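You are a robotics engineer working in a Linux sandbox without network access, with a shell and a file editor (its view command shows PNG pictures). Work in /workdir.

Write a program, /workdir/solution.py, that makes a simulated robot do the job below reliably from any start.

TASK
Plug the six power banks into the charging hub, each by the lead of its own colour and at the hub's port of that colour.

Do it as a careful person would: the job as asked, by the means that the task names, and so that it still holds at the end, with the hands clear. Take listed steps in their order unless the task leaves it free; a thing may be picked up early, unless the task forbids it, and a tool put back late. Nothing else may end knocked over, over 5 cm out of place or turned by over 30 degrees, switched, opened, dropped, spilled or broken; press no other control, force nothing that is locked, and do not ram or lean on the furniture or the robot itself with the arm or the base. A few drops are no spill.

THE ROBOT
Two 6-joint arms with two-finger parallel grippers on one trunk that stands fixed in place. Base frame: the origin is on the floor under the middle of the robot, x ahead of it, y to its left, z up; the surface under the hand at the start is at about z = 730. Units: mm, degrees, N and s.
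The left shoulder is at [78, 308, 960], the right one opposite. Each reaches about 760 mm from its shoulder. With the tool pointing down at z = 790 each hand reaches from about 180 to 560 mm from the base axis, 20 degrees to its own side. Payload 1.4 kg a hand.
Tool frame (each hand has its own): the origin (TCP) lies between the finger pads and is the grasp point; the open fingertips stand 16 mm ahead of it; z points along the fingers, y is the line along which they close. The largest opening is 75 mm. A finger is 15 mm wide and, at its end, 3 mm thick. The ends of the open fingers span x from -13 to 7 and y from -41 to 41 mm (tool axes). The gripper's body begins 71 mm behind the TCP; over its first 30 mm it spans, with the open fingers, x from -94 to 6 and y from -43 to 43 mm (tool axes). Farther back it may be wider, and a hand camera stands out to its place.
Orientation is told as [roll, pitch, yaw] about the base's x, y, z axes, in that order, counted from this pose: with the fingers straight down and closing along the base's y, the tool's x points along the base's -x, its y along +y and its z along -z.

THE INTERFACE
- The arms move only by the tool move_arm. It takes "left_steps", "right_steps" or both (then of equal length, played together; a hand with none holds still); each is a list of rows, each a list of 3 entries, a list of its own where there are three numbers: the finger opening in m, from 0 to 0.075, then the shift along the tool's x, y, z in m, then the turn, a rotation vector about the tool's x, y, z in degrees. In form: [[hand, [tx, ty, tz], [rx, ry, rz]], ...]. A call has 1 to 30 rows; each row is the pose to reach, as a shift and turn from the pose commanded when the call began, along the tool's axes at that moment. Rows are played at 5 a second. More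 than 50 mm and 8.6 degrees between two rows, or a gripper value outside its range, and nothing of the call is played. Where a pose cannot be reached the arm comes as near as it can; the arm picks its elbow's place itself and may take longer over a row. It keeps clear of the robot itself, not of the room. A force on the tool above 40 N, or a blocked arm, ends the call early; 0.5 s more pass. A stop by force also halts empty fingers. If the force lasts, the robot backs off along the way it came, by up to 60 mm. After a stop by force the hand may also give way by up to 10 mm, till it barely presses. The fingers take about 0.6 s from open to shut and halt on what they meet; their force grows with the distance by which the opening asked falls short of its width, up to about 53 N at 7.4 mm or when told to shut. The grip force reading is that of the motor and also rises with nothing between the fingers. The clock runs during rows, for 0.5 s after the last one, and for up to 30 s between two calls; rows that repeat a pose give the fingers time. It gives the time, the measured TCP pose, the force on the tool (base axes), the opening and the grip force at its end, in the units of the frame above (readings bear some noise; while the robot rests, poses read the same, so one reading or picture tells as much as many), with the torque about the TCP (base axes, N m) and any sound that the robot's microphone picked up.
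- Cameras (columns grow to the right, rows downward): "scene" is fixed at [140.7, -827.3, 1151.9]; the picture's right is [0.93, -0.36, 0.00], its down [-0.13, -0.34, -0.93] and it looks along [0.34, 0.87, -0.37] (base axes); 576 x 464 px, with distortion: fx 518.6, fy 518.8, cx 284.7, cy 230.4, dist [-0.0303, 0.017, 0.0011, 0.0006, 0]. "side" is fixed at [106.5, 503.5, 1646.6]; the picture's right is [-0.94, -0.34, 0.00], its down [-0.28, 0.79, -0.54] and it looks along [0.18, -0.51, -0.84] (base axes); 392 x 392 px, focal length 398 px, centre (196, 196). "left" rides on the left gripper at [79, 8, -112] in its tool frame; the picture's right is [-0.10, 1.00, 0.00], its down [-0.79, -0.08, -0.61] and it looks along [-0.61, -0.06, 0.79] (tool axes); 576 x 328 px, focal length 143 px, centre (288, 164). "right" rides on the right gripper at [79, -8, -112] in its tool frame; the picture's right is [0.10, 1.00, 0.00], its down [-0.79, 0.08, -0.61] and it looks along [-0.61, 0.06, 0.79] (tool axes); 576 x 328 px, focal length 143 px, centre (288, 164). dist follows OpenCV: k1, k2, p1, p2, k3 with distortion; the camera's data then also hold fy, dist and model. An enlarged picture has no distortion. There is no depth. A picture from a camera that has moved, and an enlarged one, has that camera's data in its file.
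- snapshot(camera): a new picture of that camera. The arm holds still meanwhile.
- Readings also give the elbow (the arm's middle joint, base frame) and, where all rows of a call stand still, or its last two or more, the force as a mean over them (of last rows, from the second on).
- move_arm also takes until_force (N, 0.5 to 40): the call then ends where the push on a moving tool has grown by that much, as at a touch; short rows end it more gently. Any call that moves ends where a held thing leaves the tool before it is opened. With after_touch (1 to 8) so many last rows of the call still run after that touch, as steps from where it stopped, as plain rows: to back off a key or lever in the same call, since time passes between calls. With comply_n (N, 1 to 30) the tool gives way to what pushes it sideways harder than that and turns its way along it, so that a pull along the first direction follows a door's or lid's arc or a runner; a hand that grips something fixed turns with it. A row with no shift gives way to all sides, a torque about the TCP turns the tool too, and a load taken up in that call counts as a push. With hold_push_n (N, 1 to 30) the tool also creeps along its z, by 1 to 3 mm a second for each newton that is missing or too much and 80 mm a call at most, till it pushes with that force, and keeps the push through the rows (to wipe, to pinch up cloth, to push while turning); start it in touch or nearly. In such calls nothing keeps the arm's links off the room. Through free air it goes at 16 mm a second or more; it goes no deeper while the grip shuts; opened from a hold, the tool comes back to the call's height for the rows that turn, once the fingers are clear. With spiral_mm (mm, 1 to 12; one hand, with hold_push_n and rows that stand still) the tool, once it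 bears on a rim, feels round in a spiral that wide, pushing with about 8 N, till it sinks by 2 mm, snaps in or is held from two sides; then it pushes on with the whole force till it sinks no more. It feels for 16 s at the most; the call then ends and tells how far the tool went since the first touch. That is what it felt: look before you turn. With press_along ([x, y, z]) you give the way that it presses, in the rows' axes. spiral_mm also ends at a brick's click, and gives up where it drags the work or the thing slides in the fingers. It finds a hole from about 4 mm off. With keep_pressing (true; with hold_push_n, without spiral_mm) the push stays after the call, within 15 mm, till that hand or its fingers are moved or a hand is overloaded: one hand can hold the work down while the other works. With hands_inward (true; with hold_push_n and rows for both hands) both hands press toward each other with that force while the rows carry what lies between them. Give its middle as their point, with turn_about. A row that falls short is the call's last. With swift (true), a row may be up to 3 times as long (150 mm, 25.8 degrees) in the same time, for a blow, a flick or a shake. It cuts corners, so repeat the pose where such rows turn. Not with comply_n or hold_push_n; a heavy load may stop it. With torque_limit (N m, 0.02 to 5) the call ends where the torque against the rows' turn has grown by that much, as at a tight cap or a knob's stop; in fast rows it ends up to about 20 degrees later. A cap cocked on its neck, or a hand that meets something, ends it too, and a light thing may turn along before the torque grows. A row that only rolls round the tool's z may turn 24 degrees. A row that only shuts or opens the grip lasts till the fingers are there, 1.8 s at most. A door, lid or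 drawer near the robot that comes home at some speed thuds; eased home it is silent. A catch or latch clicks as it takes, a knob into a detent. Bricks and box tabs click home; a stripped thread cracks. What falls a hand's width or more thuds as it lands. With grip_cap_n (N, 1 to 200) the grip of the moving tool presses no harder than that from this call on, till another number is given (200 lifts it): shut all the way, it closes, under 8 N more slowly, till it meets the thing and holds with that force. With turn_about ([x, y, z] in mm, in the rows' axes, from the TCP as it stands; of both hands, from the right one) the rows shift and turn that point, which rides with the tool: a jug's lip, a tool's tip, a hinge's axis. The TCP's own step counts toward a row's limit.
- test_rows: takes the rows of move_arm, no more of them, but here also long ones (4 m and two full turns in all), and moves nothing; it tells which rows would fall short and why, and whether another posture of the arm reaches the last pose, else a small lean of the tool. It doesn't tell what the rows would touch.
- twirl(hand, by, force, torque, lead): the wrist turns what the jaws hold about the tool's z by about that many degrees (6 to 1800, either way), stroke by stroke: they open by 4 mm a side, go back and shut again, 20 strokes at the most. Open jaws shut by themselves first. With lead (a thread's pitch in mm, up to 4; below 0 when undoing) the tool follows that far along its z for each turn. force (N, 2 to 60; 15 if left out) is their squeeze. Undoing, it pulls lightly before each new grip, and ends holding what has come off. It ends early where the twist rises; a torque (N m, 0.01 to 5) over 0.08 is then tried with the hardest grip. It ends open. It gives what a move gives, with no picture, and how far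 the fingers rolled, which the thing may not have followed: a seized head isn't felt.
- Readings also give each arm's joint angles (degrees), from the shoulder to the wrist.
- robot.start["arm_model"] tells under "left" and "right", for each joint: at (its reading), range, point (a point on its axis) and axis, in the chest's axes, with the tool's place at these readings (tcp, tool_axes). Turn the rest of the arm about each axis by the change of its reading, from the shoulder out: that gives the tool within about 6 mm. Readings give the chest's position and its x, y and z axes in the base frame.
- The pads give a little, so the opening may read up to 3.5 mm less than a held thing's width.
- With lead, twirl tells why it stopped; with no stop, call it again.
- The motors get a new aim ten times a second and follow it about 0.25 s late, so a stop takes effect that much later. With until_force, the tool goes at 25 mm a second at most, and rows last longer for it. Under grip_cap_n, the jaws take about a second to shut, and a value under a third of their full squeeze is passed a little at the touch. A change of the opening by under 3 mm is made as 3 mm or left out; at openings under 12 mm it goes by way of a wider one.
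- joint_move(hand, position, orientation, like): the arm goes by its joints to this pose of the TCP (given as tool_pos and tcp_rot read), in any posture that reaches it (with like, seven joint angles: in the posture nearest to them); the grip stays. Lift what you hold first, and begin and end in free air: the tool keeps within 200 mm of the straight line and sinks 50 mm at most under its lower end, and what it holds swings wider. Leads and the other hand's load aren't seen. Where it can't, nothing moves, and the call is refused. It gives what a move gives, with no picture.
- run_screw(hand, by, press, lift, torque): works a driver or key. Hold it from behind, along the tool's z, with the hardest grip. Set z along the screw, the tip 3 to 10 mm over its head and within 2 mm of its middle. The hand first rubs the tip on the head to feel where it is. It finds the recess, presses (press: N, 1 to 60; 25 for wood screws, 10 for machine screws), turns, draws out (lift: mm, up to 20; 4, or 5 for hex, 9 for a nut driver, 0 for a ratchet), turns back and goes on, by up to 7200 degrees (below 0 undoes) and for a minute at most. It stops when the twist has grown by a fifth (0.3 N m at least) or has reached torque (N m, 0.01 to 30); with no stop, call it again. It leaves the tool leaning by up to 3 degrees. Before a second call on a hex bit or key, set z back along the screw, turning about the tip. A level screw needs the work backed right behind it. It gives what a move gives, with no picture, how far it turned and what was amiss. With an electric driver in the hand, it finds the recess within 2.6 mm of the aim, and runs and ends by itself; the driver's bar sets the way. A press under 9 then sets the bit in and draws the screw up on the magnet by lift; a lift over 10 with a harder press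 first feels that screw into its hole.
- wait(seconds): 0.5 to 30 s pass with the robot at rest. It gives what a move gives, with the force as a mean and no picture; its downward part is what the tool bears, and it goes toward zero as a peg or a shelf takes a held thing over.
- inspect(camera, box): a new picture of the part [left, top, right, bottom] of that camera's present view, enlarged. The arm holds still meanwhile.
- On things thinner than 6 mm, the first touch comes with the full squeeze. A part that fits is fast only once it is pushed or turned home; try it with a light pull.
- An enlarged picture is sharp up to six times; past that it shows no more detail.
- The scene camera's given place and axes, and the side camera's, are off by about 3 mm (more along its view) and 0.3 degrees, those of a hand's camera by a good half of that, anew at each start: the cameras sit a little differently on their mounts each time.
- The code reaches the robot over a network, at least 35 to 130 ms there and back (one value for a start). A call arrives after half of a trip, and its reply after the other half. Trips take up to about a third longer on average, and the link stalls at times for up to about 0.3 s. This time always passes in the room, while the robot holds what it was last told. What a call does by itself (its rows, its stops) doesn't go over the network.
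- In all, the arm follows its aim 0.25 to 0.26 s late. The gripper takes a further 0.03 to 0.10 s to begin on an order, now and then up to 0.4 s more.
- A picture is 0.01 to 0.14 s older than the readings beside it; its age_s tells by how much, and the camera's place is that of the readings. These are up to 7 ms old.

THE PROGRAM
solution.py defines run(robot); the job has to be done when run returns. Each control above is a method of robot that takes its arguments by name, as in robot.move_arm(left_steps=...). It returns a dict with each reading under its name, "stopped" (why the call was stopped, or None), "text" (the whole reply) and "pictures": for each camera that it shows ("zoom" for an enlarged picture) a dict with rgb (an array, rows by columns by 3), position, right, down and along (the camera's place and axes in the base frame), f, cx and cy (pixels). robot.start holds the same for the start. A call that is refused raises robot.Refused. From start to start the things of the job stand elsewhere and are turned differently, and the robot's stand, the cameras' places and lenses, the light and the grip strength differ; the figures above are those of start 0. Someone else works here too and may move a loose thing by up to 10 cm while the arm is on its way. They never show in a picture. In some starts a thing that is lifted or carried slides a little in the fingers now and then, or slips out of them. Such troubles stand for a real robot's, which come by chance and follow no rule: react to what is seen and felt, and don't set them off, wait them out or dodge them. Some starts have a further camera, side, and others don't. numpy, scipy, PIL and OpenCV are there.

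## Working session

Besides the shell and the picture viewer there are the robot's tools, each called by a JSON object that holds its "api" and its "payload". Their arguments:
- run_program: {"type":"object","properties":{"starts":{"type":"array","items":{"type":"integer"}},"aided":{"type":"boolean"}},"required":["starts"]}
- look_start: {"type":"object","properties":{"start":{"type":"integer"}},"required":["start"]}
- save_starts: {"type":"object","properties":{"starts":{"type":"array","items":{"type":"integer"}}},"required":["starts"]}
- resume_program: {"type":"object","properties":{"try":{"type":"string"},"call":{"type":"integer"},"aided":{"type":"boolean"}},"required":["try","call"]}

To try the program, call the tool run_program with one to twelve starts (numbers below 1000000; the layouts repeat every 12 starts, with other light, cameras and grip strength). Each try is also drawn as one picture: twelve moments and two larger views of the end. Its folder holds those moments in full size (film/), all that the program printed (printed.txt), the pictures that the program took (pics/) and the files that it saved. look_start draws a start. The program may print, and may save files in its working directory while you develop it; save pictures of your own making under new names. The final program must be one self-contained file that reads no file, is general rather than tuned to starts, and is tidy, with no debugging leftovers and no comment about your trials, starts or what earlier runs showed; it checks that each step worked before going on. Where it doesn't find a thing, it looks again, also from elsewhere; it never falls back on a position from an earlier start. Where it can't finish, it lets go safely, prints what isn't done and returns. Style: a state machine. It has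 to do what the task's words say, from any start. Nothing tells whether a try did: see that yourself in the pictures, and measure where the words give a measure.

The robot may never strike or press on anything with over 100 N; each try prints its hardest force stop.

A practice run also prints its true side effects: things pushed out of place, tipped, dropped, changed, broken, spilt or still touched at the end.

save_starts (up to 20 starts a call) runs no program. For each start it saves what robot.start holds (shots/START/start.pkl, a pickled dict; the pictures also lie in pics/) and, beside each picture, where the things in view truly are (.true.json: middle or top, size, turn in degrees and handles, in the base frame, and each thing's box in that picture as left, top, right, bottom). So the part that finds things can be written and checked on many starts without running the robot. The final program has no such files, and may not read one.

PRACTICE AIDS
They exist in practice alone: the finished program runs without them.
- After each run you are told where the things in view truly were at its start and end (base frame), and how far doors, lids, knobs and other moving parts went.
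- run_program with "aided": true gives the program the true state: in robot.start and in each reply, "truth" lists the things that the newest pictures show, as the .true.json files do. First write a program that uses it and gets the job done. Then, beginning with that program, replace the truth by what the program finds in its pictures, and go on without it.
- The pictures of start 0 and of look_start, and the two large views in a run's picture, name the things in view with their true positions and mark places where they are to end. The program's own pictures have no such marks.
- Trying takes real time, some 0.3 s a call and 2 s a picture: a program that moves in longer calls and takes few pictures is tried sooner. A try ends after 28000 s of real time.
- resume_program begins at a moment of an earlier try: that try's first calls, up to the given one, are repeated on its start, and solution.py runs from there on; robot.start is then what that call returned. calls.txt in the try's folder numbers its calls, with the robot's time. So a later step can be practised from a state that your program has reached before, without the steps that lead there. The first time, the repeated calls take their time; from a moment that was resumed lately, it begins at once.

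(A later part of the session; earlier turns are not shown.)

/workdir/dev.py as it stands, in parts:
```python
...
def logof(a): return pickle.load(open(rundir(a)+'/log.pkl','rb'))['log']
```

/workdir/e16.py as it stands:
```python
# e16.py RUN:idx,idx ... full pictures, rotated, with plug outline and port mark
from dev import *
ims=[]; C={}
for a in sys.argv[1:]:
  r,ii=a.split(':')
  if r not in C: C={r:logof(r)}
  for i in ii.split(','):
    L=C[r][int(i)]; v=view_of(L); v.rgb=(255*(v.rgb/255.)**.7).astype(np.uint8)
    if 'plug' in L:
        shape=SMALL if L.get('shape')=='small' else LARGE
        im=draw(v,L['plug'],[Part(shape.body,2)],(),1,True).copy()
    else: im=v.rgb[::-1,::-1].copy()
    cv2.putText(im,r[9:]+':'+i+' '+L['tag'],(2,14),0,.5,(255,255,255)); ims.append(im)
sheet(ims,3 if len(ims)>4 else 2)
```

```bash
cd /workdir && grep -n "def shift" -A 26 src/h_job.py | sed -n 8,30p; cat ed.py; cat e20.py e27.py e49.py; cat mk.py; ls runs | tail -20
```

```text
222-        colour, other = self.end.colour, self.end.partner
223-        line = self.plan.follow(colour, flat(other.plug.T)) if other.plug and not other.seated else []
224-        line = line if len(line) > 70 else self.plan.course(colour)
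225-        if len(line) < 20:
226-            raise Trouble('its lead does not show')
227-        tips = line[[0, -1]]
228-        if other.seated or other.plug:
229-            likely = norm(tips - (other.port if other.seated else other.place), axis=1)
230-        else:
231-            likely = astray(tips) + self.plan.at(tips, self.plan.crowding(colour))
232-        return line if likely[0] > likely[1] else line[::-1]
233-
234-    def berths(self, hoist):
235-        """That hoist, to places that leave the lead's plugs in the open and easy to serve."""
236-        end, crowding = self.end, self.plan.crowding(self.end.colour)
237-        costs = {}
238-        for x, y, yaw in product(range(-330, -229, 20), range(-280, 281, 20), range(-60, 61, 15)):
239-            places = carry(pose([x, y, 0], euler(yaw=yaw)), np.r_[hoist.plugs - [20, 0, 0], hoist.plugs + [5, 0, 0]])
240-            costs[x, y, yaw] = (self.plan.at(places, crowding).sum() / 2 + astray(places).max() / 6 + abs(yaw) / 30
241-                                + abs(y - hoist.spot[1, 3]) / 150)
--
701:    def shift(self):
702-        """Lays the plug on its free place, drawing its cable straight behind it.
def sub(f,a,b,n=1):
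    s=open(f).read(); assert s.count(a)>=1,(f,a); assert n!=1 or s.count(a)==1,(f,a,s.count(a)); open(f,'w').write(s.replace(a,b))
def between(f,a,b,new):
    s=open(f).read(); i=s.index(a); j=s.index(b,i) if b else len(s); open(f,'w').write(s[:i]+new+s[j:])
A,B,C,D,E,F,G,H=['/workdir/src/'+n+'.py' for n in 'a_geom b_vision c_things d_arm e_survey f_plugs g_grasp h_job'.split()]
# compact story of a run: one line for each study
import sys,glob,re
for d in sorted(glob.glob('/workdir/runs/%s*'%sys.argv[1])):
    print('==',d[-10:]); line=''; n=0
    for l in open(d+'/out.txt').read().split('\n'):
        w=l.split()
        if not w: continue
        pic=(re.findall(r'#\d+',l) or [''])[-1]
        if l.startswith('> study'): line+='\n%s %s%s'%(w[-2],w[2][0],w[3][0].upper()); n=0
        elif l.startswith('  study'): m=re.findall(r'-?[\d.]+',l); line+=' (%.0f,%.0f,%.0f) t%s%s'%(float(m[0]),float(m[1]),float(m[5]),m[6],pic)
        elif l.startswith('> trace'): line+='\n%s %s%s trace'%(w[-2],w[2][0],w[3][0].upper())
        elif l.startswith('  hooked'): line+=' hook'+w[1]
        elif l.startswith('   SHORT'): line+=' SHORT'
        elif l.startswith('  awk'): line+=' awk'+w[1]
        elif l.startswith('  tug'): m=re.findall(r'-?[\d.]+',l); line+=' %s src(%.0f,%.0f) at(%.0f,%.0f) by(%.0f,%.0f) c%.1f'%(w[1][0].upper(),*map(float,m[:7]))+pic
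        elif l.startswith('  hoist'): m=re.findall(r'-?[\d.]+',l); line+=' HOIST %s src(%.0f,%.0f) at(%.0f,%.0f) to(%.0f,%.0f) c%.1f h%s y%s>%s'%(w[1][0].upper(),*map(float,m[:7]),m[10],m[11],m[12])+pic
        elif l.startswith('  pinch'): line+=' p'+w[1]
        elif l.startswith('choose') and len(w[1])>1: line+='\n'+w[1]
        elif l.startswith('  lost'): line+=' lost'+pic
        elif l.startswith('  grasp'):
            m=re.search(r'array\(\[(-?[\d.]+).*float64\((-?[\d.]+)',l)
            line+=' '+w[1][0].upper()+(' firm' if not m else ' at%.0f/%.0f'%(float(m[1]),float(m[2])))+''.join(' %s%s'%(k[:2],w[w.index(k)+1]) for k in('sweep','cost','snag','shove') if float(w[w.index(k)+1])>.9)+(' drop' if 'drop' in l else '')
        elif l.startswith('  lying'): n+=1; last='ly%dx%s%s'%(n,w[1],pic)
        elif l.startswith('  gap'): line+=' '+last+' g'+w[1]; n=0
        elif l.startswith('  tip'): n+=1; tip=l[l.index('[')+1:].split()[0]
        elif l.startswith('> offer'): n=0
        elif l.startswith('  go'): line+=' go%d%s'%(n,'s' if 'stuck' in l else ''); n=0
        elif l.startswith('  F '): line+=' F%s>%s'%(w[1],tip); n=0
        elif l.startswith('  BAD'): line+=' BAD'
        elif l.startswith('   !'): line+=' !'+('blk' if 'blocked' in l else 'force' if 'force' in l else 'left' if 'left the' in l else '')+(w[-1] if w[-1]!='None' else '')
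        elif l.startswith('TROUBLE'): line+=(' '+last if 'where it' in l and n else '')+' T:'+l[8:40]; n=0
        elif l.startswith('review'): line+='\nreview '+' '.join(k+('%.1f'%sorted(map(float,v.split()))[len(v.split())//2] if v.split() else '-') for k,v in re.findall(r'(\w\w)\[(.*?)\]',l))
        elif l.startswith(('real','MAX','Trace','> finish')): line+='\n'+l
    print(line)
# e27.py RUN:i-j ... ortho mosaics of the wide views in these ranges
from dev import *
ims=[];C={}
for a in sys.argv[1:]:
    r,ij=a.split(':'); i,j=map(int,ij.split('-'))
    if r not in C: C={r:logof(r)}
    x,y=np.mgrid[30:-380:-1.,340:-400:-1.]; P=np.stack([x,y,0*x+3],-1)
    out=np.zeros(x.shape+(3,),np.uint8); best=np.full(x.shape,1e9)
    for l in C[r][i:j+1]:
        if l['f']>300: continue
        v=view_of(l); px=v.project(P).astype(np.float32)
        im=cv2.remap((255*(v.rgb/255.)**.7).astype(np.uint8),px,None,cv2.INTER_LINEAR)
        fing=np.zeros(v.kind.shape,np.uint8)
        for f in v.fingers: cv2.fillConvexPoly(fing,cv2.convexHull(np.clip(v.project(carry(v.T,f)),-2e4,2e4).astype(np.int32)),1)
        ok=(px[...,0]>0)&(px[...,0]<575)&(px[...,1]>0)&(px[...,1]<327)
        d=np.where(ok,norm(P-v.T[:3,3],axis=-1)+500.*cv2.remap(fing,px,None,cv2.INTER_NEAREST),1e9)
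        m=d<best; out[m]=im[m]; best[m]=d[m]
    cv2.putText(out,a[9:],(2,400),0,.6,(255,255,255)); ims.append(out)
sheet(ims,2)
from e44 import *
def at(r,c):
    C=pickle.load(open(rundir(r)+'/check.pkl','rb'))
    class U(pickle.Unpickler):
        def persistent_load(s,i): return LARGE if i=='L' else SMALL if i=='S' else getattr(dev,i[1:]) if i[0]=='c' else None
    return U(io.BytesIO(zlib.decompress(C[c]))).load()[0]
if __name__=='__main__':
    J=at('041_start26',95); e=J.end; print(e.name,[(a.side,t) for a,t in e.tilts.items()],J.arms[0].station[:3,3],J.arms[1].usual_offsets)
    print('     ',' '.join('%9d'%y for y in range(-80,-300,-28)))
    for x in range(-68,-237,-24):
        row=[]
        for y in range(-80,-300,-28):
            lim=[yaw for yaw in range(-40,-121,-10) if J.can_serve(e,pose([x,y,4],euler(yaw=yaw)))]
            row.append('%4d/%4d'%(e.at_ease(np.array([x,y])),min(lim+[0])))
        print('%5d'%x,' '.join(row))
# python mk.py [final] [max=N] [res=rundir:call] [X.py]
import sys,glob,pickle,base64
s=''.join(open(f).read() for f in sorted(glob.glob('/workdir/src/[a-y]_*.py')))
if 'final' in sys.argv:
    s=''.join(l for l in s.splitlines(True) if not l.rstrip().endswith('#D'))
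else:
    s+=open('/workdir/z_log.py').read()
    for a in sys.argv[1:]:
        if a.startswith('max='): s+='MAXCALLS=%s\n'%a[4:]
        elif a.startswith('res='):
            d,c=a[4:].split(':'); C=pickle.load(open(glob.glob('/workdir/runs/%s*/check.pkl'%d)[0],'rb'))
            t=float(open(glob.glob('/workdir/runs/%s*/calls.txt'%d)[0]).read().split('\n')[int(c)-1].split()[1])
            s+='RESUMES[%s]=(%s,"%s")\n'%(t,c,base64.b64encode(C[int(c)]).decode())
        else: s+=open(a).read()
compile(s,'solution.py','exec'); open('/workdir/solution.py','w').write(s)
039_start23
040_start13
041_start24
041_start25
041_start26
041_start27
041_start28
041_start29
041_start30
041_start31
041_start32
041_start33
041_start34
041_start35
042_start26
042_start36
042_start37
042_start38
042_start39
042_start40
```

```bash
cd /workdir && python e20.py 042_start39 | cut -c1-220 | head -70
```

```text
== 42_start39

ypbrgo
@36 yS (-33,-54,14) t1.35#17 R firm sn17 drop ly2x0.84#22 g11.2
@62 yL (-45,-11,4) t1.61#25 R firm ly2x0.75#28 g14.6 go3 !snap F22>9.5
@97 yS (-91,90,61) t1.25#39 L firm ly2x0.86#42 g11.2 go2 !snap F21>7.0
pbrgo
@143 pL trace HOIST R src(-90,-162) at(-314,-189) to(-310,-180) c0.7 h222 y15>14#58 p3.2
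@165 pL (-87,-157,16) t1.16#62 R firm ly3x0.93#66 g15.0 go2 !snap F22>8.7
@199 pS (-66,-94,-55) t1.38#76 R firm ly2x0.84#79 g11.2 go1 !snap F21>7.1
brgo
@243 bS trace HOIST R src(-32,75) at(-244,37) to(-330,40) c1.3 h222 y10>-29#94 p3.1
@262 bS (-120,-19,-26) t1.28#98 R firm ly2x0.84#101 g11.2 go2 !snap F21>7.4
@294 bL (-104,-69,65) t1.34#111 awk15.4
@297 bL trace R src(-104,-69) at(-143,-174) by(-111,-30) c-0.0#113 p3.1
@313 bL (-237,-112,91) t1.43#117 R firm co1.0 ly2x0.90#120 g14.6 go2 F22>0.7 BAD
@352 bL (-223,-93,98) t1.31#132 R firm co1.0 ly2x0.90#135 g14.6 go1 !snap F22>8.2
rgo
@396 rS (-74,162,-39) t1.21#150 awk7.3
@400 rS trace HOIST L src(-74,162) at(-266,244) to(-310,240) c1.5 h214 y-11>-14#152 p2.6
@418 rL (-85,236,-38) t1.48#156 L firm ly2x0.91#159 g14.8 go1 !snap F22>8.0 F22>8.1
@450 rS (-86,126,40) t1.45#169 L firm co5.0 ly2x0.92#172 g11.2 go1 !snap F21>6.4
go
@495 gL trace HOIST R src(-70,-220) at(-277,-308) to(-290,-280) c3.5 h214 y-7>59#187 !force T:the right arm was stopped: stopp
go
@523 gS trace HOIST R src(-65,-249) at(-276,-319) to(-290,-280) c2.8 h222 y20>59#197 p3.1
@541 gS (-113,-105,45) t1.27#201 awk10.7
@544 gS trace HOIST R src(-113,-105) at(-274,-273) to(-290,-280) c2.4 h222 y81>59#203 p2.7
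@562 gL trace HOIST R src(-171,-98) at(-292,-285) to(-290,-160) c4.2 h222 y53>59#207 p3.2
@581 gL (-173,36,43) t1.27#211 L firm sn22 ly2x0.83#214 g14.6 go2 !snap F22>8.2 F22>8.0
@617 gS (-108,-8,-37) t1.16#225 hook22
@620 gS trace L src(-108,-8) at(-197,78) by(0,145) c-1.5#227 p2.6
@636 gS (-162,88,-66) t1.34#231 L firm sn20 ly2x0.76#234 g11.2 go1 !snap F21>7.3
@667 oL (-116,276,19) t1.33#243 L firm sw10 co3.4 ly4x0.91#248 g14.6 go1 !snap F22>9.1
@703 oS (-147,253,79) t1.37#257 L firm drop ly2x0.83#262 g11.2
@727 oS (-226,162,84) t1.41#265 R firm ly2x0.86#268 g11.2 go4 !snap F21>7.7
review pS0.0 oS0.0 bS- oL-0.4 yL-1.0 pL0.1 rL-0.4 bL-0.2 gL0.1 yS0.5 gS1.0 rS0.3
> finish  @817 1118s
real 1117s cpu 106s calls 819 sim 1121
```

```bash
cd /workdir && sed -n 708,722p src/h_job.py; python e27.py 042_start39:178-187 042_start39:190-197 042_start39:198-203 042_start39:204-207; python - <<'E'
from dev import *
L=logof('042_start39')
print([(i,round(l['f'])) for i,l in enumerate(L)][175:215])
E
```

```text
        sides = np.sign(np.array([grasp.plug.T[1, 3], self.drop[1, 3]]) - end.partner.port[1])
        height = np.interp(abs(angles(inv(self.drop) @ flat(grasp.plug.T))[2]), [30, 90], [40, 190])
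        grasp.plug.T = self.drop
        if end.partner.seated and sides[0] != sides[1]:
            self.travel(arm.within_reach(pose([0, 120 * sides[1], 0]) @ grasp.tool_pose(CARRY_HEIGHT)))
        self.travel(arm.within_reach(arm.leaning(pose(-0.6 * height * self.drop[:3, 0]) @ grasp.tool_pose(height))))
        hanging = -carry(grasp.tool_pose(0) @ self.held, end.shape.bounds)[:, 2].min()
        down = grasp.tool_pose(max(hanging - 3, -1))
        if arm.gap < grasp.width - 2.5:
            down = pose(7 * UP) @ self.drop @ pose(axes=euler(35 * (-1) ** end.moves)) @ inv(self.drop) @ down
        arm.move(pose(14 * UP) @ down, pace=15, rest=0)
        arm.move(down, pace=6)
        arm.grip(grasp.width + 14)
        arm.move(pose(30 * UP) @ down, grasp.tool_pose(90), rest=0)
        end.moves, end.place = end.moves + 1, self.drop[:3, 3]
[(175, 429), (176, 371), (177, 429), (178, 429), (179, 286), (180, 286), (181, 286), (182, 286), (183, 286), (184, 286), (185, 286), (186, 286), (187, 286), (188, 429), (189, 286), (190, 286), (191, 286), (192, 286), (193, 286), (194, 286), (195, 286), (196, 286), (197, 286), (198, 429), (199, 286), (200, 286), (201, 499), (202, 286), (203, 286), (204, 429), (205, 286), (206, 286), (207, 286), (208, 429), (209, 286), (210, 286), (211, 499), (212, 286), (213, 711), (214, 711)]
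```

View /workdir/v/m.png

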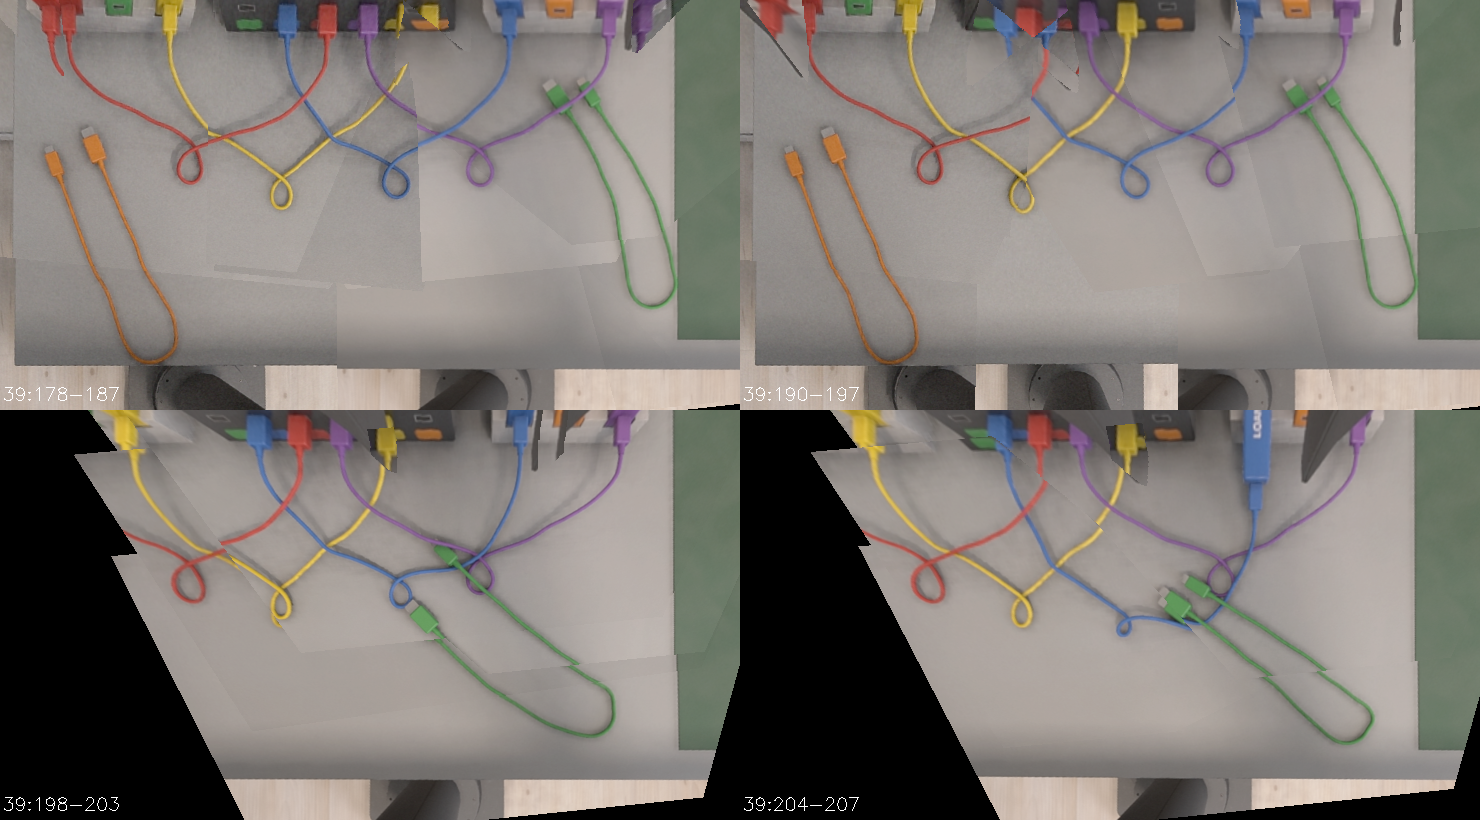

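```bash
cd /workdir && python e20.py 042_start26 | cut -c1-200 | head -40; python e27.py 042_start26:56-64 042_start26:65-78 042_start26:79-100 042_start26:180-200
```

```text
== 42_start26

pbyrog
@36 pL (-143,-155,-30) t1.25#17 R firm ly2x0.88#20 g14.7 go1 !snap F22>8.1 F22>8.3
@69 pS (-115,-118,-78) t1.23#30 L firm drop ly2x0.81#35 g11.2
@95 pS (-112,-97,-82) t1.31#38 R at-6/0 co3.0 drop ly2x0.91#41 g11.4
@115 pS (-82,-168,-61) t1.40#44 R firm ly2x0.86#47 g11.2 go3 !snap F21>6.8
byrog
@163 bS trace HOIST L src(-108,74) at(-301,-43) to(-310,60) c2.4 h230 y49>0#64 p3.2
@201 bL lost#76 T:it is not where it was seen 
byrog
@222 bL (-99,7,-6) t0.91#85 awk10.5
@225 bL trace HOIST R src(-99,7) at(-281,47) to(-290,-80) c3.9 h190 y-179>45#87 p2.7
@303 bL (-156,68,178) t1.33#91 R at6/180 co3.0 drop ly2x0.71#94 g14.9
@323 bL (-162,-25,-139) t1.31#97 L firm ly3x0.60#101 g14.7 go1 !snap F22>9.2
@356 bS (-180,121,154) t0.95#110 R firm sw30 co3.2 ly6x0.41#117 T:it is not where it was seen 
@381 bS (-174,123,158) t0.91#120 R at6/180 co4.5 drop ly1x0.44#122 T:it is not where it was seen 
@392 bS lost#125
@395 bS trace R src(-185,123) at(-109,94) by(-0,-100) c3.2#131 p2.8
@421 bS (-165,39,167) t1.17#135 R at6/180 co3.0 drop ly2x0.16#138 T:it is not where it was seen 
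@437 bS (-169,19,-160) t1.50#141 R at6/180 co3.0 sn7 drop ly6x0.72#148 g6.9
@467 bS lost#152 T:it is not where it was seen 
rybog
@488 rL (-72,197,20) t1.57#161 L firm ly3x0.91#165 g14.7 go4 !snap F22>9.4
@527 rS (-46,102,36) t1.43#177 hook43
@530 rS trace
@534 rS (-46,102,36) t1.50#181 L firm ly2x0.89#184 g11.2 go3 !snap F21>6.9
ybog
@582 yL lost#201 T:it is not where it was seen 
ybog
@603 yL lost#210
@606 yL trace HOIST R src(-319,56) at(-177,-5) to(-250,100) c9.8 h126 y-106>-59#216 T:its cable is not where it was se
ybog
@640 yL lost#226
@643 yL trace HOIST R src(-319,44) at(-172,-11) to(-250,80) c8.8 h310 y-100>-59#232 T:its cable is not where it was se
gybo
@678 gL (-98,-244,-7) t1.35#242 R firm co1.9 sn10 ly2x0.88#245 g14.8 go1 !snap F22>8.1 F22>8.4
@711 gS (-105,-258,-67) t1.50#255 R firm drop ly2x0.89#260 g11.2
@735 gS (-184,-161,-79) t1.47#263 L firm ly2x0.83#266 g11.2 go4 !snap F21>7.3
oyb
```

View /workdir/v/m.png

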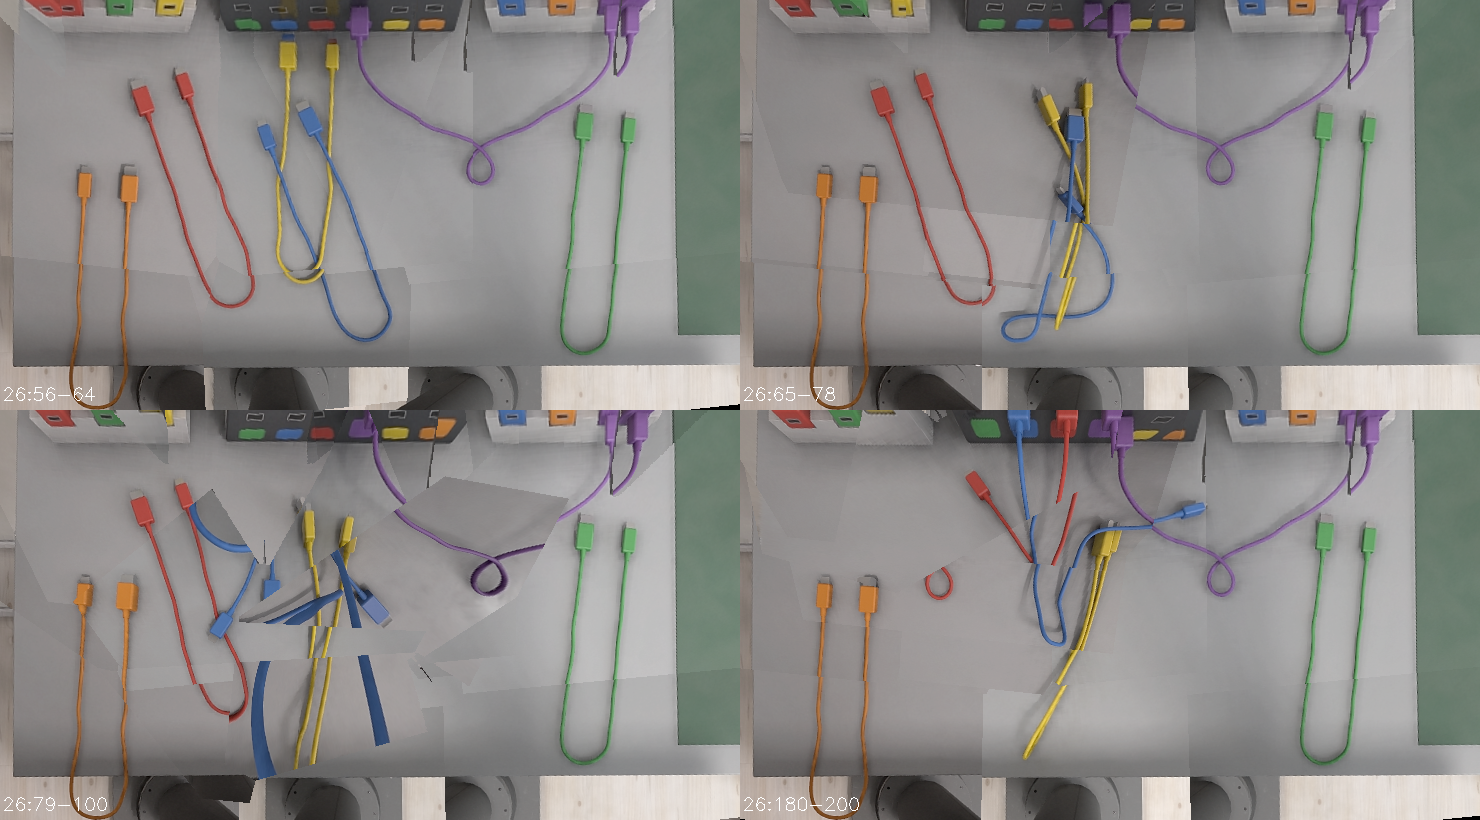

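```bash
cd /workdir && python e20.py 042_start26 | cut -c1-170 | tail -n +41 | head -60; python e16.py 042_start26:217,233,152,148,201,210
```

```text
@786 oL (-160,211,-4) t1.51#284 L firm drop ly2x0.91#289 g14.7
@810 oL (-172,198,-8) t1.48#292 R firm ly2x0.91#295 g14.8 go4 !snap F22>9.1
@848 oS (-152,236,77) t1.47#307 hook44
@851 oS trace R src(-152,236) at(-207,30) by(-38,-140) c5.9#309 p3.0
@868 oS (-216,85,82) t1.47#313 R firm ly2x0.89#316 g11.3 go2 !snap F21>6.9
yb
@916 yL (-140,-40,39) t1.05#333 R firm ly2x0.93#336 g15.5 go1 F22>-0.4 BAD
@956 yS (-145,-36,36) t1.00#348 L firm co3.8 ly3x0.53#352 g15.3 T:the fingers shut to 15 mm on it 
yb
@1005 yS lost#369
@1008 yS trace HOIST L src(-354,-135) at(-208,-76) to(-310,20) c7.8 h310 y-54>45#375 T:its cable is not where it was se
yb
@1042 yS lost#385
@1046 yS trace HOIST L src(-354,-135) at(-205,-75) to(-290,-20) c8.3 h134 y-53>59#391 T:its cable is not where it was se
yb
@1080 yL lost#401 T:it is not where it was seen 
by
@1101 bS (-88,-90,-79) t0.94#410 awk9.4
@1105 bS trace R src(-88,-90) at(-151,48) by(-60,60) c4.4#412 p3.2
@1121 bS (-102,-55,-89) t1.26#416 L firm sw15 co3.8 sh4 drop ly3x0.44#422 T:it is not where it was seen 
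yb
@1158 yS lost#431
@1162 yS trace HOIST L src(-354,-135) at(-191,-66) to(-270,-40) c8.6 h294 y-47>59#437 T:its cable is not where it was se
by
@1196 bS (-105,-57,-94) t1.28#447 L firm co5.3 drop ly1x0.44#451 T:it is not where it was seen 
yb
@1227 yS (-218,-83,34) t0.91#460 awk-0.0
@1231 yS trace R src(-218,-83) at(-261,-104) by(95,-164) c-0.4#462 p3.3
review rS0.5 gS1.3 gL0.8 bL0.1 rL0.3 pL0.3 yL-107.5 oL0.1 oS0.8 pS0.5
yb
@1360 yL trace HOIST R src(-156,-172) at(-233,-313) to(-270,-240) c5.0 h246 y-34>59#528 p0.0 T:the fingers shut to 0 mm on its 
by
@1398 bS (-98,-68,-90) t1.05#538 L firm co1.0 drop ly2x0.73#543 g13.3
@1425 bS (-88,-62,-79) t1.08#547 L firm drop ly2x0.86#552 g6.9
@1452 bS (-83,-55,-80) t1.38#556 R at-6/0 co3.4 drop T:a finger came down on it 
yb
@1481 yS (-138,-129,76) t1.06#568 awk11.2
@1484 yS trace HOIST R src(-138,-129) at(-210,-336) to(-270,-220) c4.1 h198 y137>59#570 p2.6
MAXCALLS
real 1710s cpu 244s calls 1501 sim 1871
```

View /workdir/v/m.png

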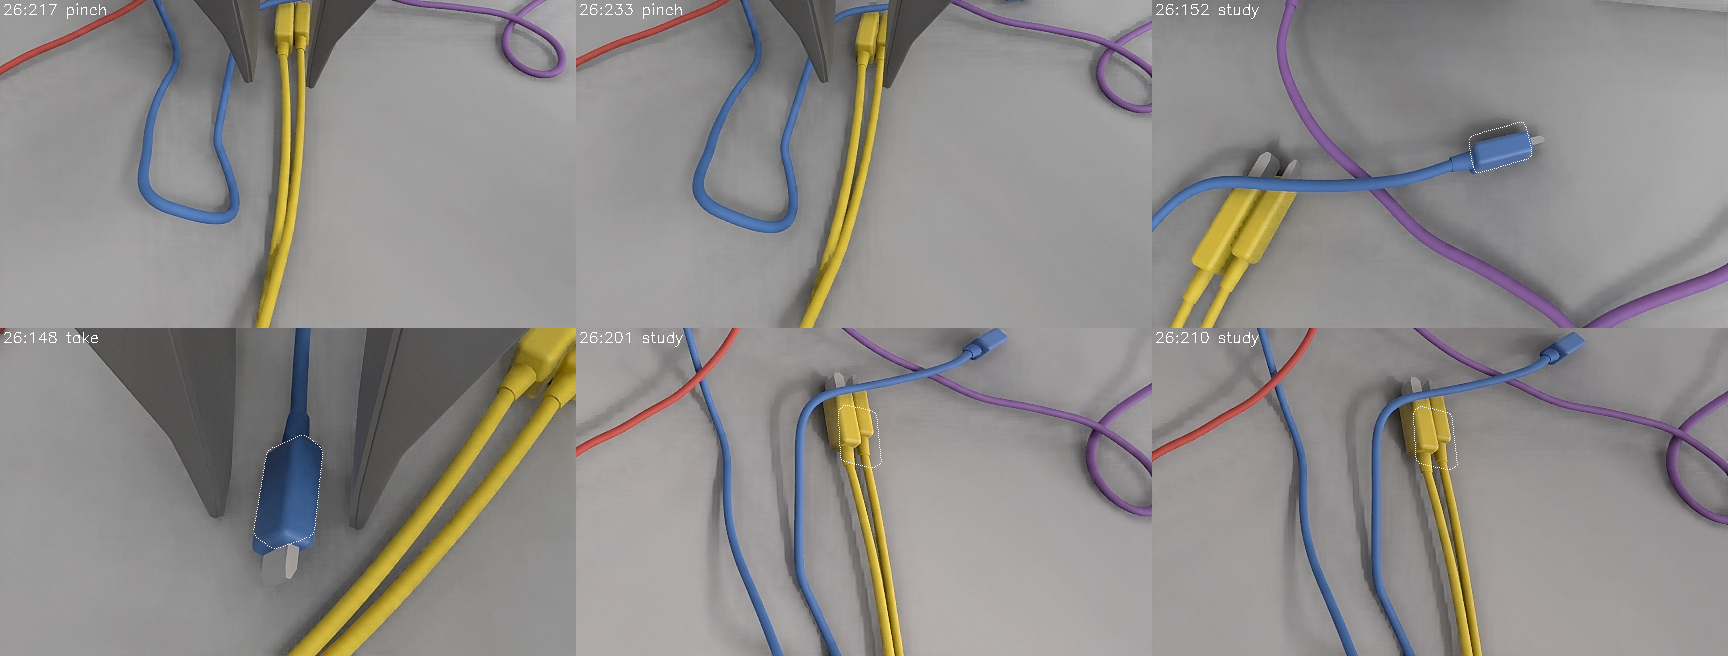

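```bash
cd /workdir && python e16.py 042_start26:461,463,527,529,569,571; ls runs/042_start26 runs/042_start26/film | head -40
```

```text
runs/042_start26:
calls.txt
check.pkl
film
film.png
log.pkl
out.txt
pics
printed.txt
solution.py

runs/042_start26/film:
00_0s.png
01_47s.png
02_106s.png
03_170s.png
04_267s.png
05_414s.png
06_638s.png
07_787s.png
08_969s.png
09_1194s.png
10_1554s.png
11_1871s.png
```

View /workdir/v/m.png

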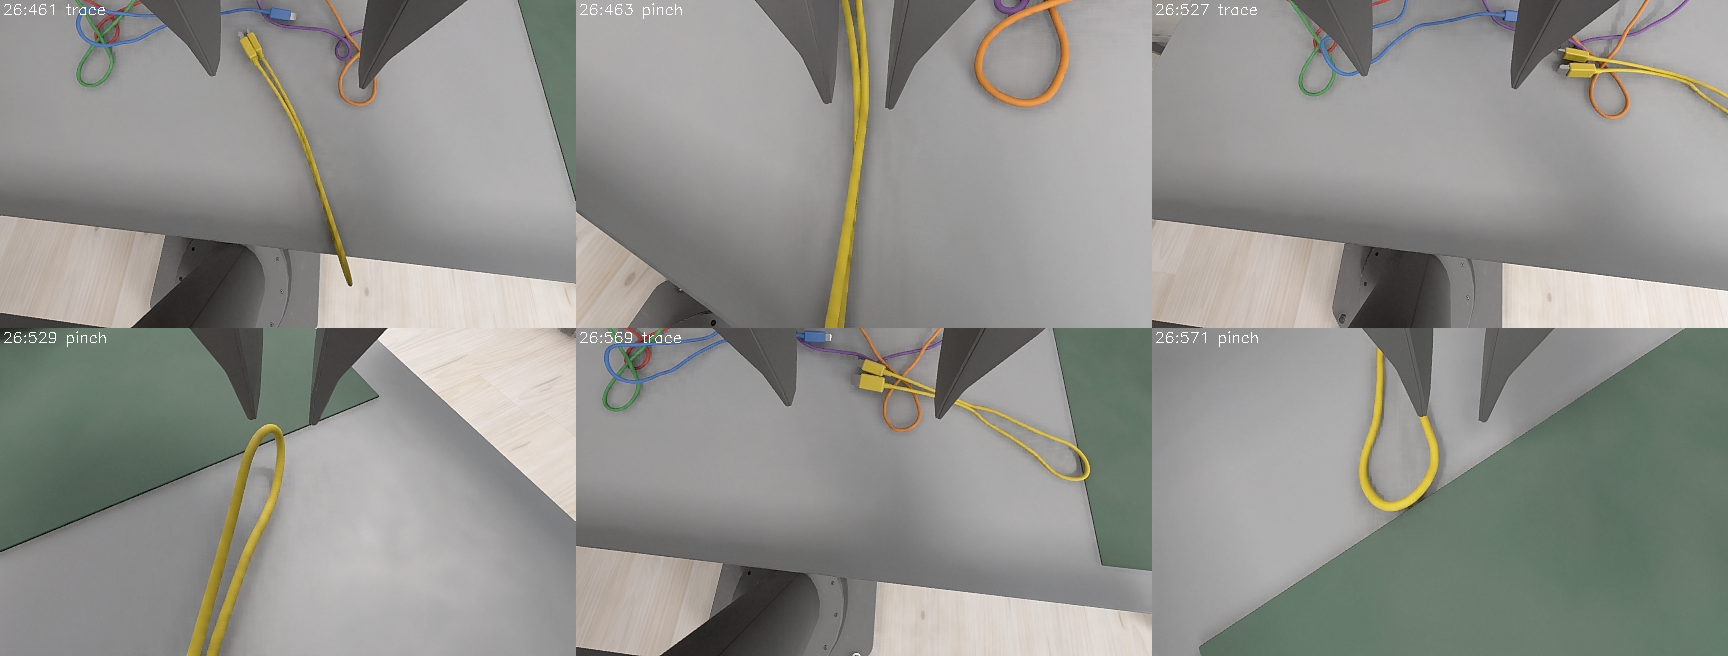

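```bash
cd /workdir && grep -n -A14 "trace green large plug @495" runs/042_start39/out.txt | cut -c1-330; sed -n 499,510p runs/042_start39/calls.txt | cut -c1-200; cat z_log.py; grep -h "   !" runs/04[12]*/out.txt | grep -v "snap\|None None" | cut -c1-150 | sort | uniq -c | sort -rn | head
```

```text
209:> trace green large plug @495 684s
210-  hoist right [-70.4 -219.5] [-276.8 -308.3] [-290.0 -280.0] cost 3.5 hook 0 [-202.1 -83.7] hang 214 yaw -7>59 spot -97 #187
211-   ! 699.2 stopped in row 5 (right hand): the force on the tool passed its limit at 40 N (the readings are from after the stop); the commanded pose is now the measured one None
212-TROUBLE the right arm was stopped: stopped in row 5 (right hand): the force on the tool passed its limit at 40 N (the readings are from after the stop); the commanded pose is now the measured one 
213-> scan  @507 702s
214-choose go gL(-70,-218,34):3.3p3 gS(-64,-248,32):5.4p0 oL(-124,241,22):0.3 oS(-140,280,19):-0.0
215-> trace green small plug @523 722s
216-  hoist right [-64.7 -248.9] [-275.6 -319.2] [-290.0 -280.0] cost 2.8 hook 0 [-159.9 -98.7] hang 222 yaw 20>59 spot -69 #197
217-  pinch 3.1 [-1.8 -4.7 0.0] [2.7 6.3 3.4]
218-  pulled 3.2
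219-> scan  @539 762s
220-choose g gL(-186,-85,43):0.0 gS(-121,-106,46):9.1
221-> study green small plug @541 764s
222-  study [-113.1 -105.0 4.0] [0.5 -0.1 45.4] 1.27 #201
223-  awkward 10.7 0
499 689.3 s move_arm
500 689.4 s inspect
501 692.5 s test_rows
502 696.3 s move_arm
503 696.4 s inspect
504 697.8 s move_arm
505 699.2 s move_arm
506 700.6 s move_arm
507 702.3 s move_arm
508 705.7 s move_arm
509 705.8 s inspect
510 707.5 s move_arm


import pickle, time, traceback, zlib
LOG=[]; CALLS=[0]; CHECK={}; NOW=[0,'']
np.set_printoptions(suppress=True,precision=1,linewidth=170,formatter={'float_kind':lambda v:'%.1f'%v})
_f=open('out.txt','w')
def dbg(*a): print(*a,file=_f,flush=True)
_look=Arm.look
def look(self,target,zoom):
    v=_look(self,target,zoom); v.n=len(LOG)
    LOG.append(dict(side=self.side,jpg=cv2.imencode('.png',v.rgb)[1],f=v.f,c=v.centre,read=v.read,q=v.q,T=v.T,cast=self.cast,tag=NOW[1],offsets=self.offsets.copy(),station=self.station.copy(),hand=self.read,gap=self.gap,fingers=v.fingers,t=NOW[0]))
    return v
Arm.look=look
_reg=Arm.register
def register(self,view,*a,**k):
    ok=_reg(self,view,*a,**k); LOG[view.n].update(T=view.T,reg=ok); return ok
Arm.register=register
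def mark(v,plug):
    LOG[v.n].update(plug=plug.T,shape=plug.shape.name,colour=plug.colour,T=v.T); return '#%d'%v.n
class Spy:
    def __init__(s,r): s.r=r; s.start=r.start; s.Refused=r.Refused
    def __getattr__(s,n):
        def call(**k):
            CALLS[0]+=1; r=getattr(s.r,n)(**k); NOW[0]=r.get('t',NOW[0])
            if r.get('heard') or r.get('stopped'): dbg('   !',r.get('t'),r.get('stopped'),r.get('heard'))
            if CALLS[0]>MAXCALLS: raise SystemExit
            return r
        return call
class _P(pickle.Pickler):
    def persistent_id(s,o):
        if isinstance(o,Spy): return 'robot'
        if o is LARGE: return 'L'
        if o is SMALL: return 'S'
        if isinstance(o,Part): return 'part'
        if isinstance(o,type) and o.__name__ in('Job','Arm','Chain','View','Station','End','Plug','Plan','Grasp','Tug','Hoist'): return 'c'+o.__name__
        if isinstance(o,View) and getattr(o,'n',None) is not None: return 'view'
        if isinstance(o,Plan) and o is not s.keep[0] and o is not s.keep[1]: return 'view'
def checkpoint(job,state):
    import io
    NOW[1]=state.__name__
    if state.__name__ in('scan','study','trace','offer','review','finish'): dbg('>',state.__name__,job.end.name if job.end and state.__name__ in('study','trace') else '','@%d %.0fs'%(CALLS[0],NOW[0]))
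    if state.__name__ in('scan','study','trace','offer','review'):
        b=io.BytesIO(); lens=[(a.lens.hue,a.lens.purity,a.lens.light,a.lens.tinted,a.lens.rgb) for a in job.arms]
        for a in job.arms: a.lens.hue=a.lens.purity=a.lens.light=a.lens.tinted=a.lens.rgb=None
        P=_P(b); P.keep=(job.plan,job.end and job.end.plug and job.end.plug.plan); P.dump((job,state.__name__)); CHECK[CALLS[0]]=zlib.compress(b.getvalue(),1)
def run(robot):
    import io,base64
    t0=time.time(); spy=Spy(robot); state=None
    try:
        if RESUMES:
            RESUME=RESUMES[min(RESUMES,key=lambda t:abs(t-robot.start['t']))]
            class U(pickle.Unpickler):
                def persistent_load(s,i): return spy if i=='robot' else LARGE if i=='L' else SMALL if i=='S' else globals()[i[1:]] if i[0]=='c' else None
            job,name=U(io.BytesIO(zlib.decompress(base64.b64decode(RESUME[1])))).load(); state=getattr(job,name); CALLS[0]=RESUME[0]
            for e in job.ends: e.views,e.out,e.shifted=[],0.0,getattr(e,'shifted',[])
            if MORE: globals()['MAXCALLS']=CALLS[0]+MORE
        else: job=Job(spy)
        if state: job.resumed=state
        EXPERIMENT(job,state) if EXPERIMENT else job.run()
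    except SystemExit: dbg('MAXCALLS')
    except Exception: dbg(traceback.format_exc()); print('CRASH',traceback.format_exc()[-400:])
    finally:
        dbg('real %.0fs cpu %.0fs calls %d sim %.0f'%(time.time()-t0,time.process_time(),CALLS[0],NOW[0]))
        pickle.dump(dict(log=LOG),open('log.pkl','wb')); pickle.dump(CHECK,open('check.pkl','wb'))
RESUMES={}; MAXCALLS=4000; EXPERIMENT=None
MORE=0
      1    ! 838.3 stopped in row 29 (left hand): the held thing left the tool; the commanded pose is now the measured one None
      1    ! 699.2 stopped in row 5 (right hand): the force on the tool passed its limit at 40 N (the readings are from after the stop); the commanded pose is
```

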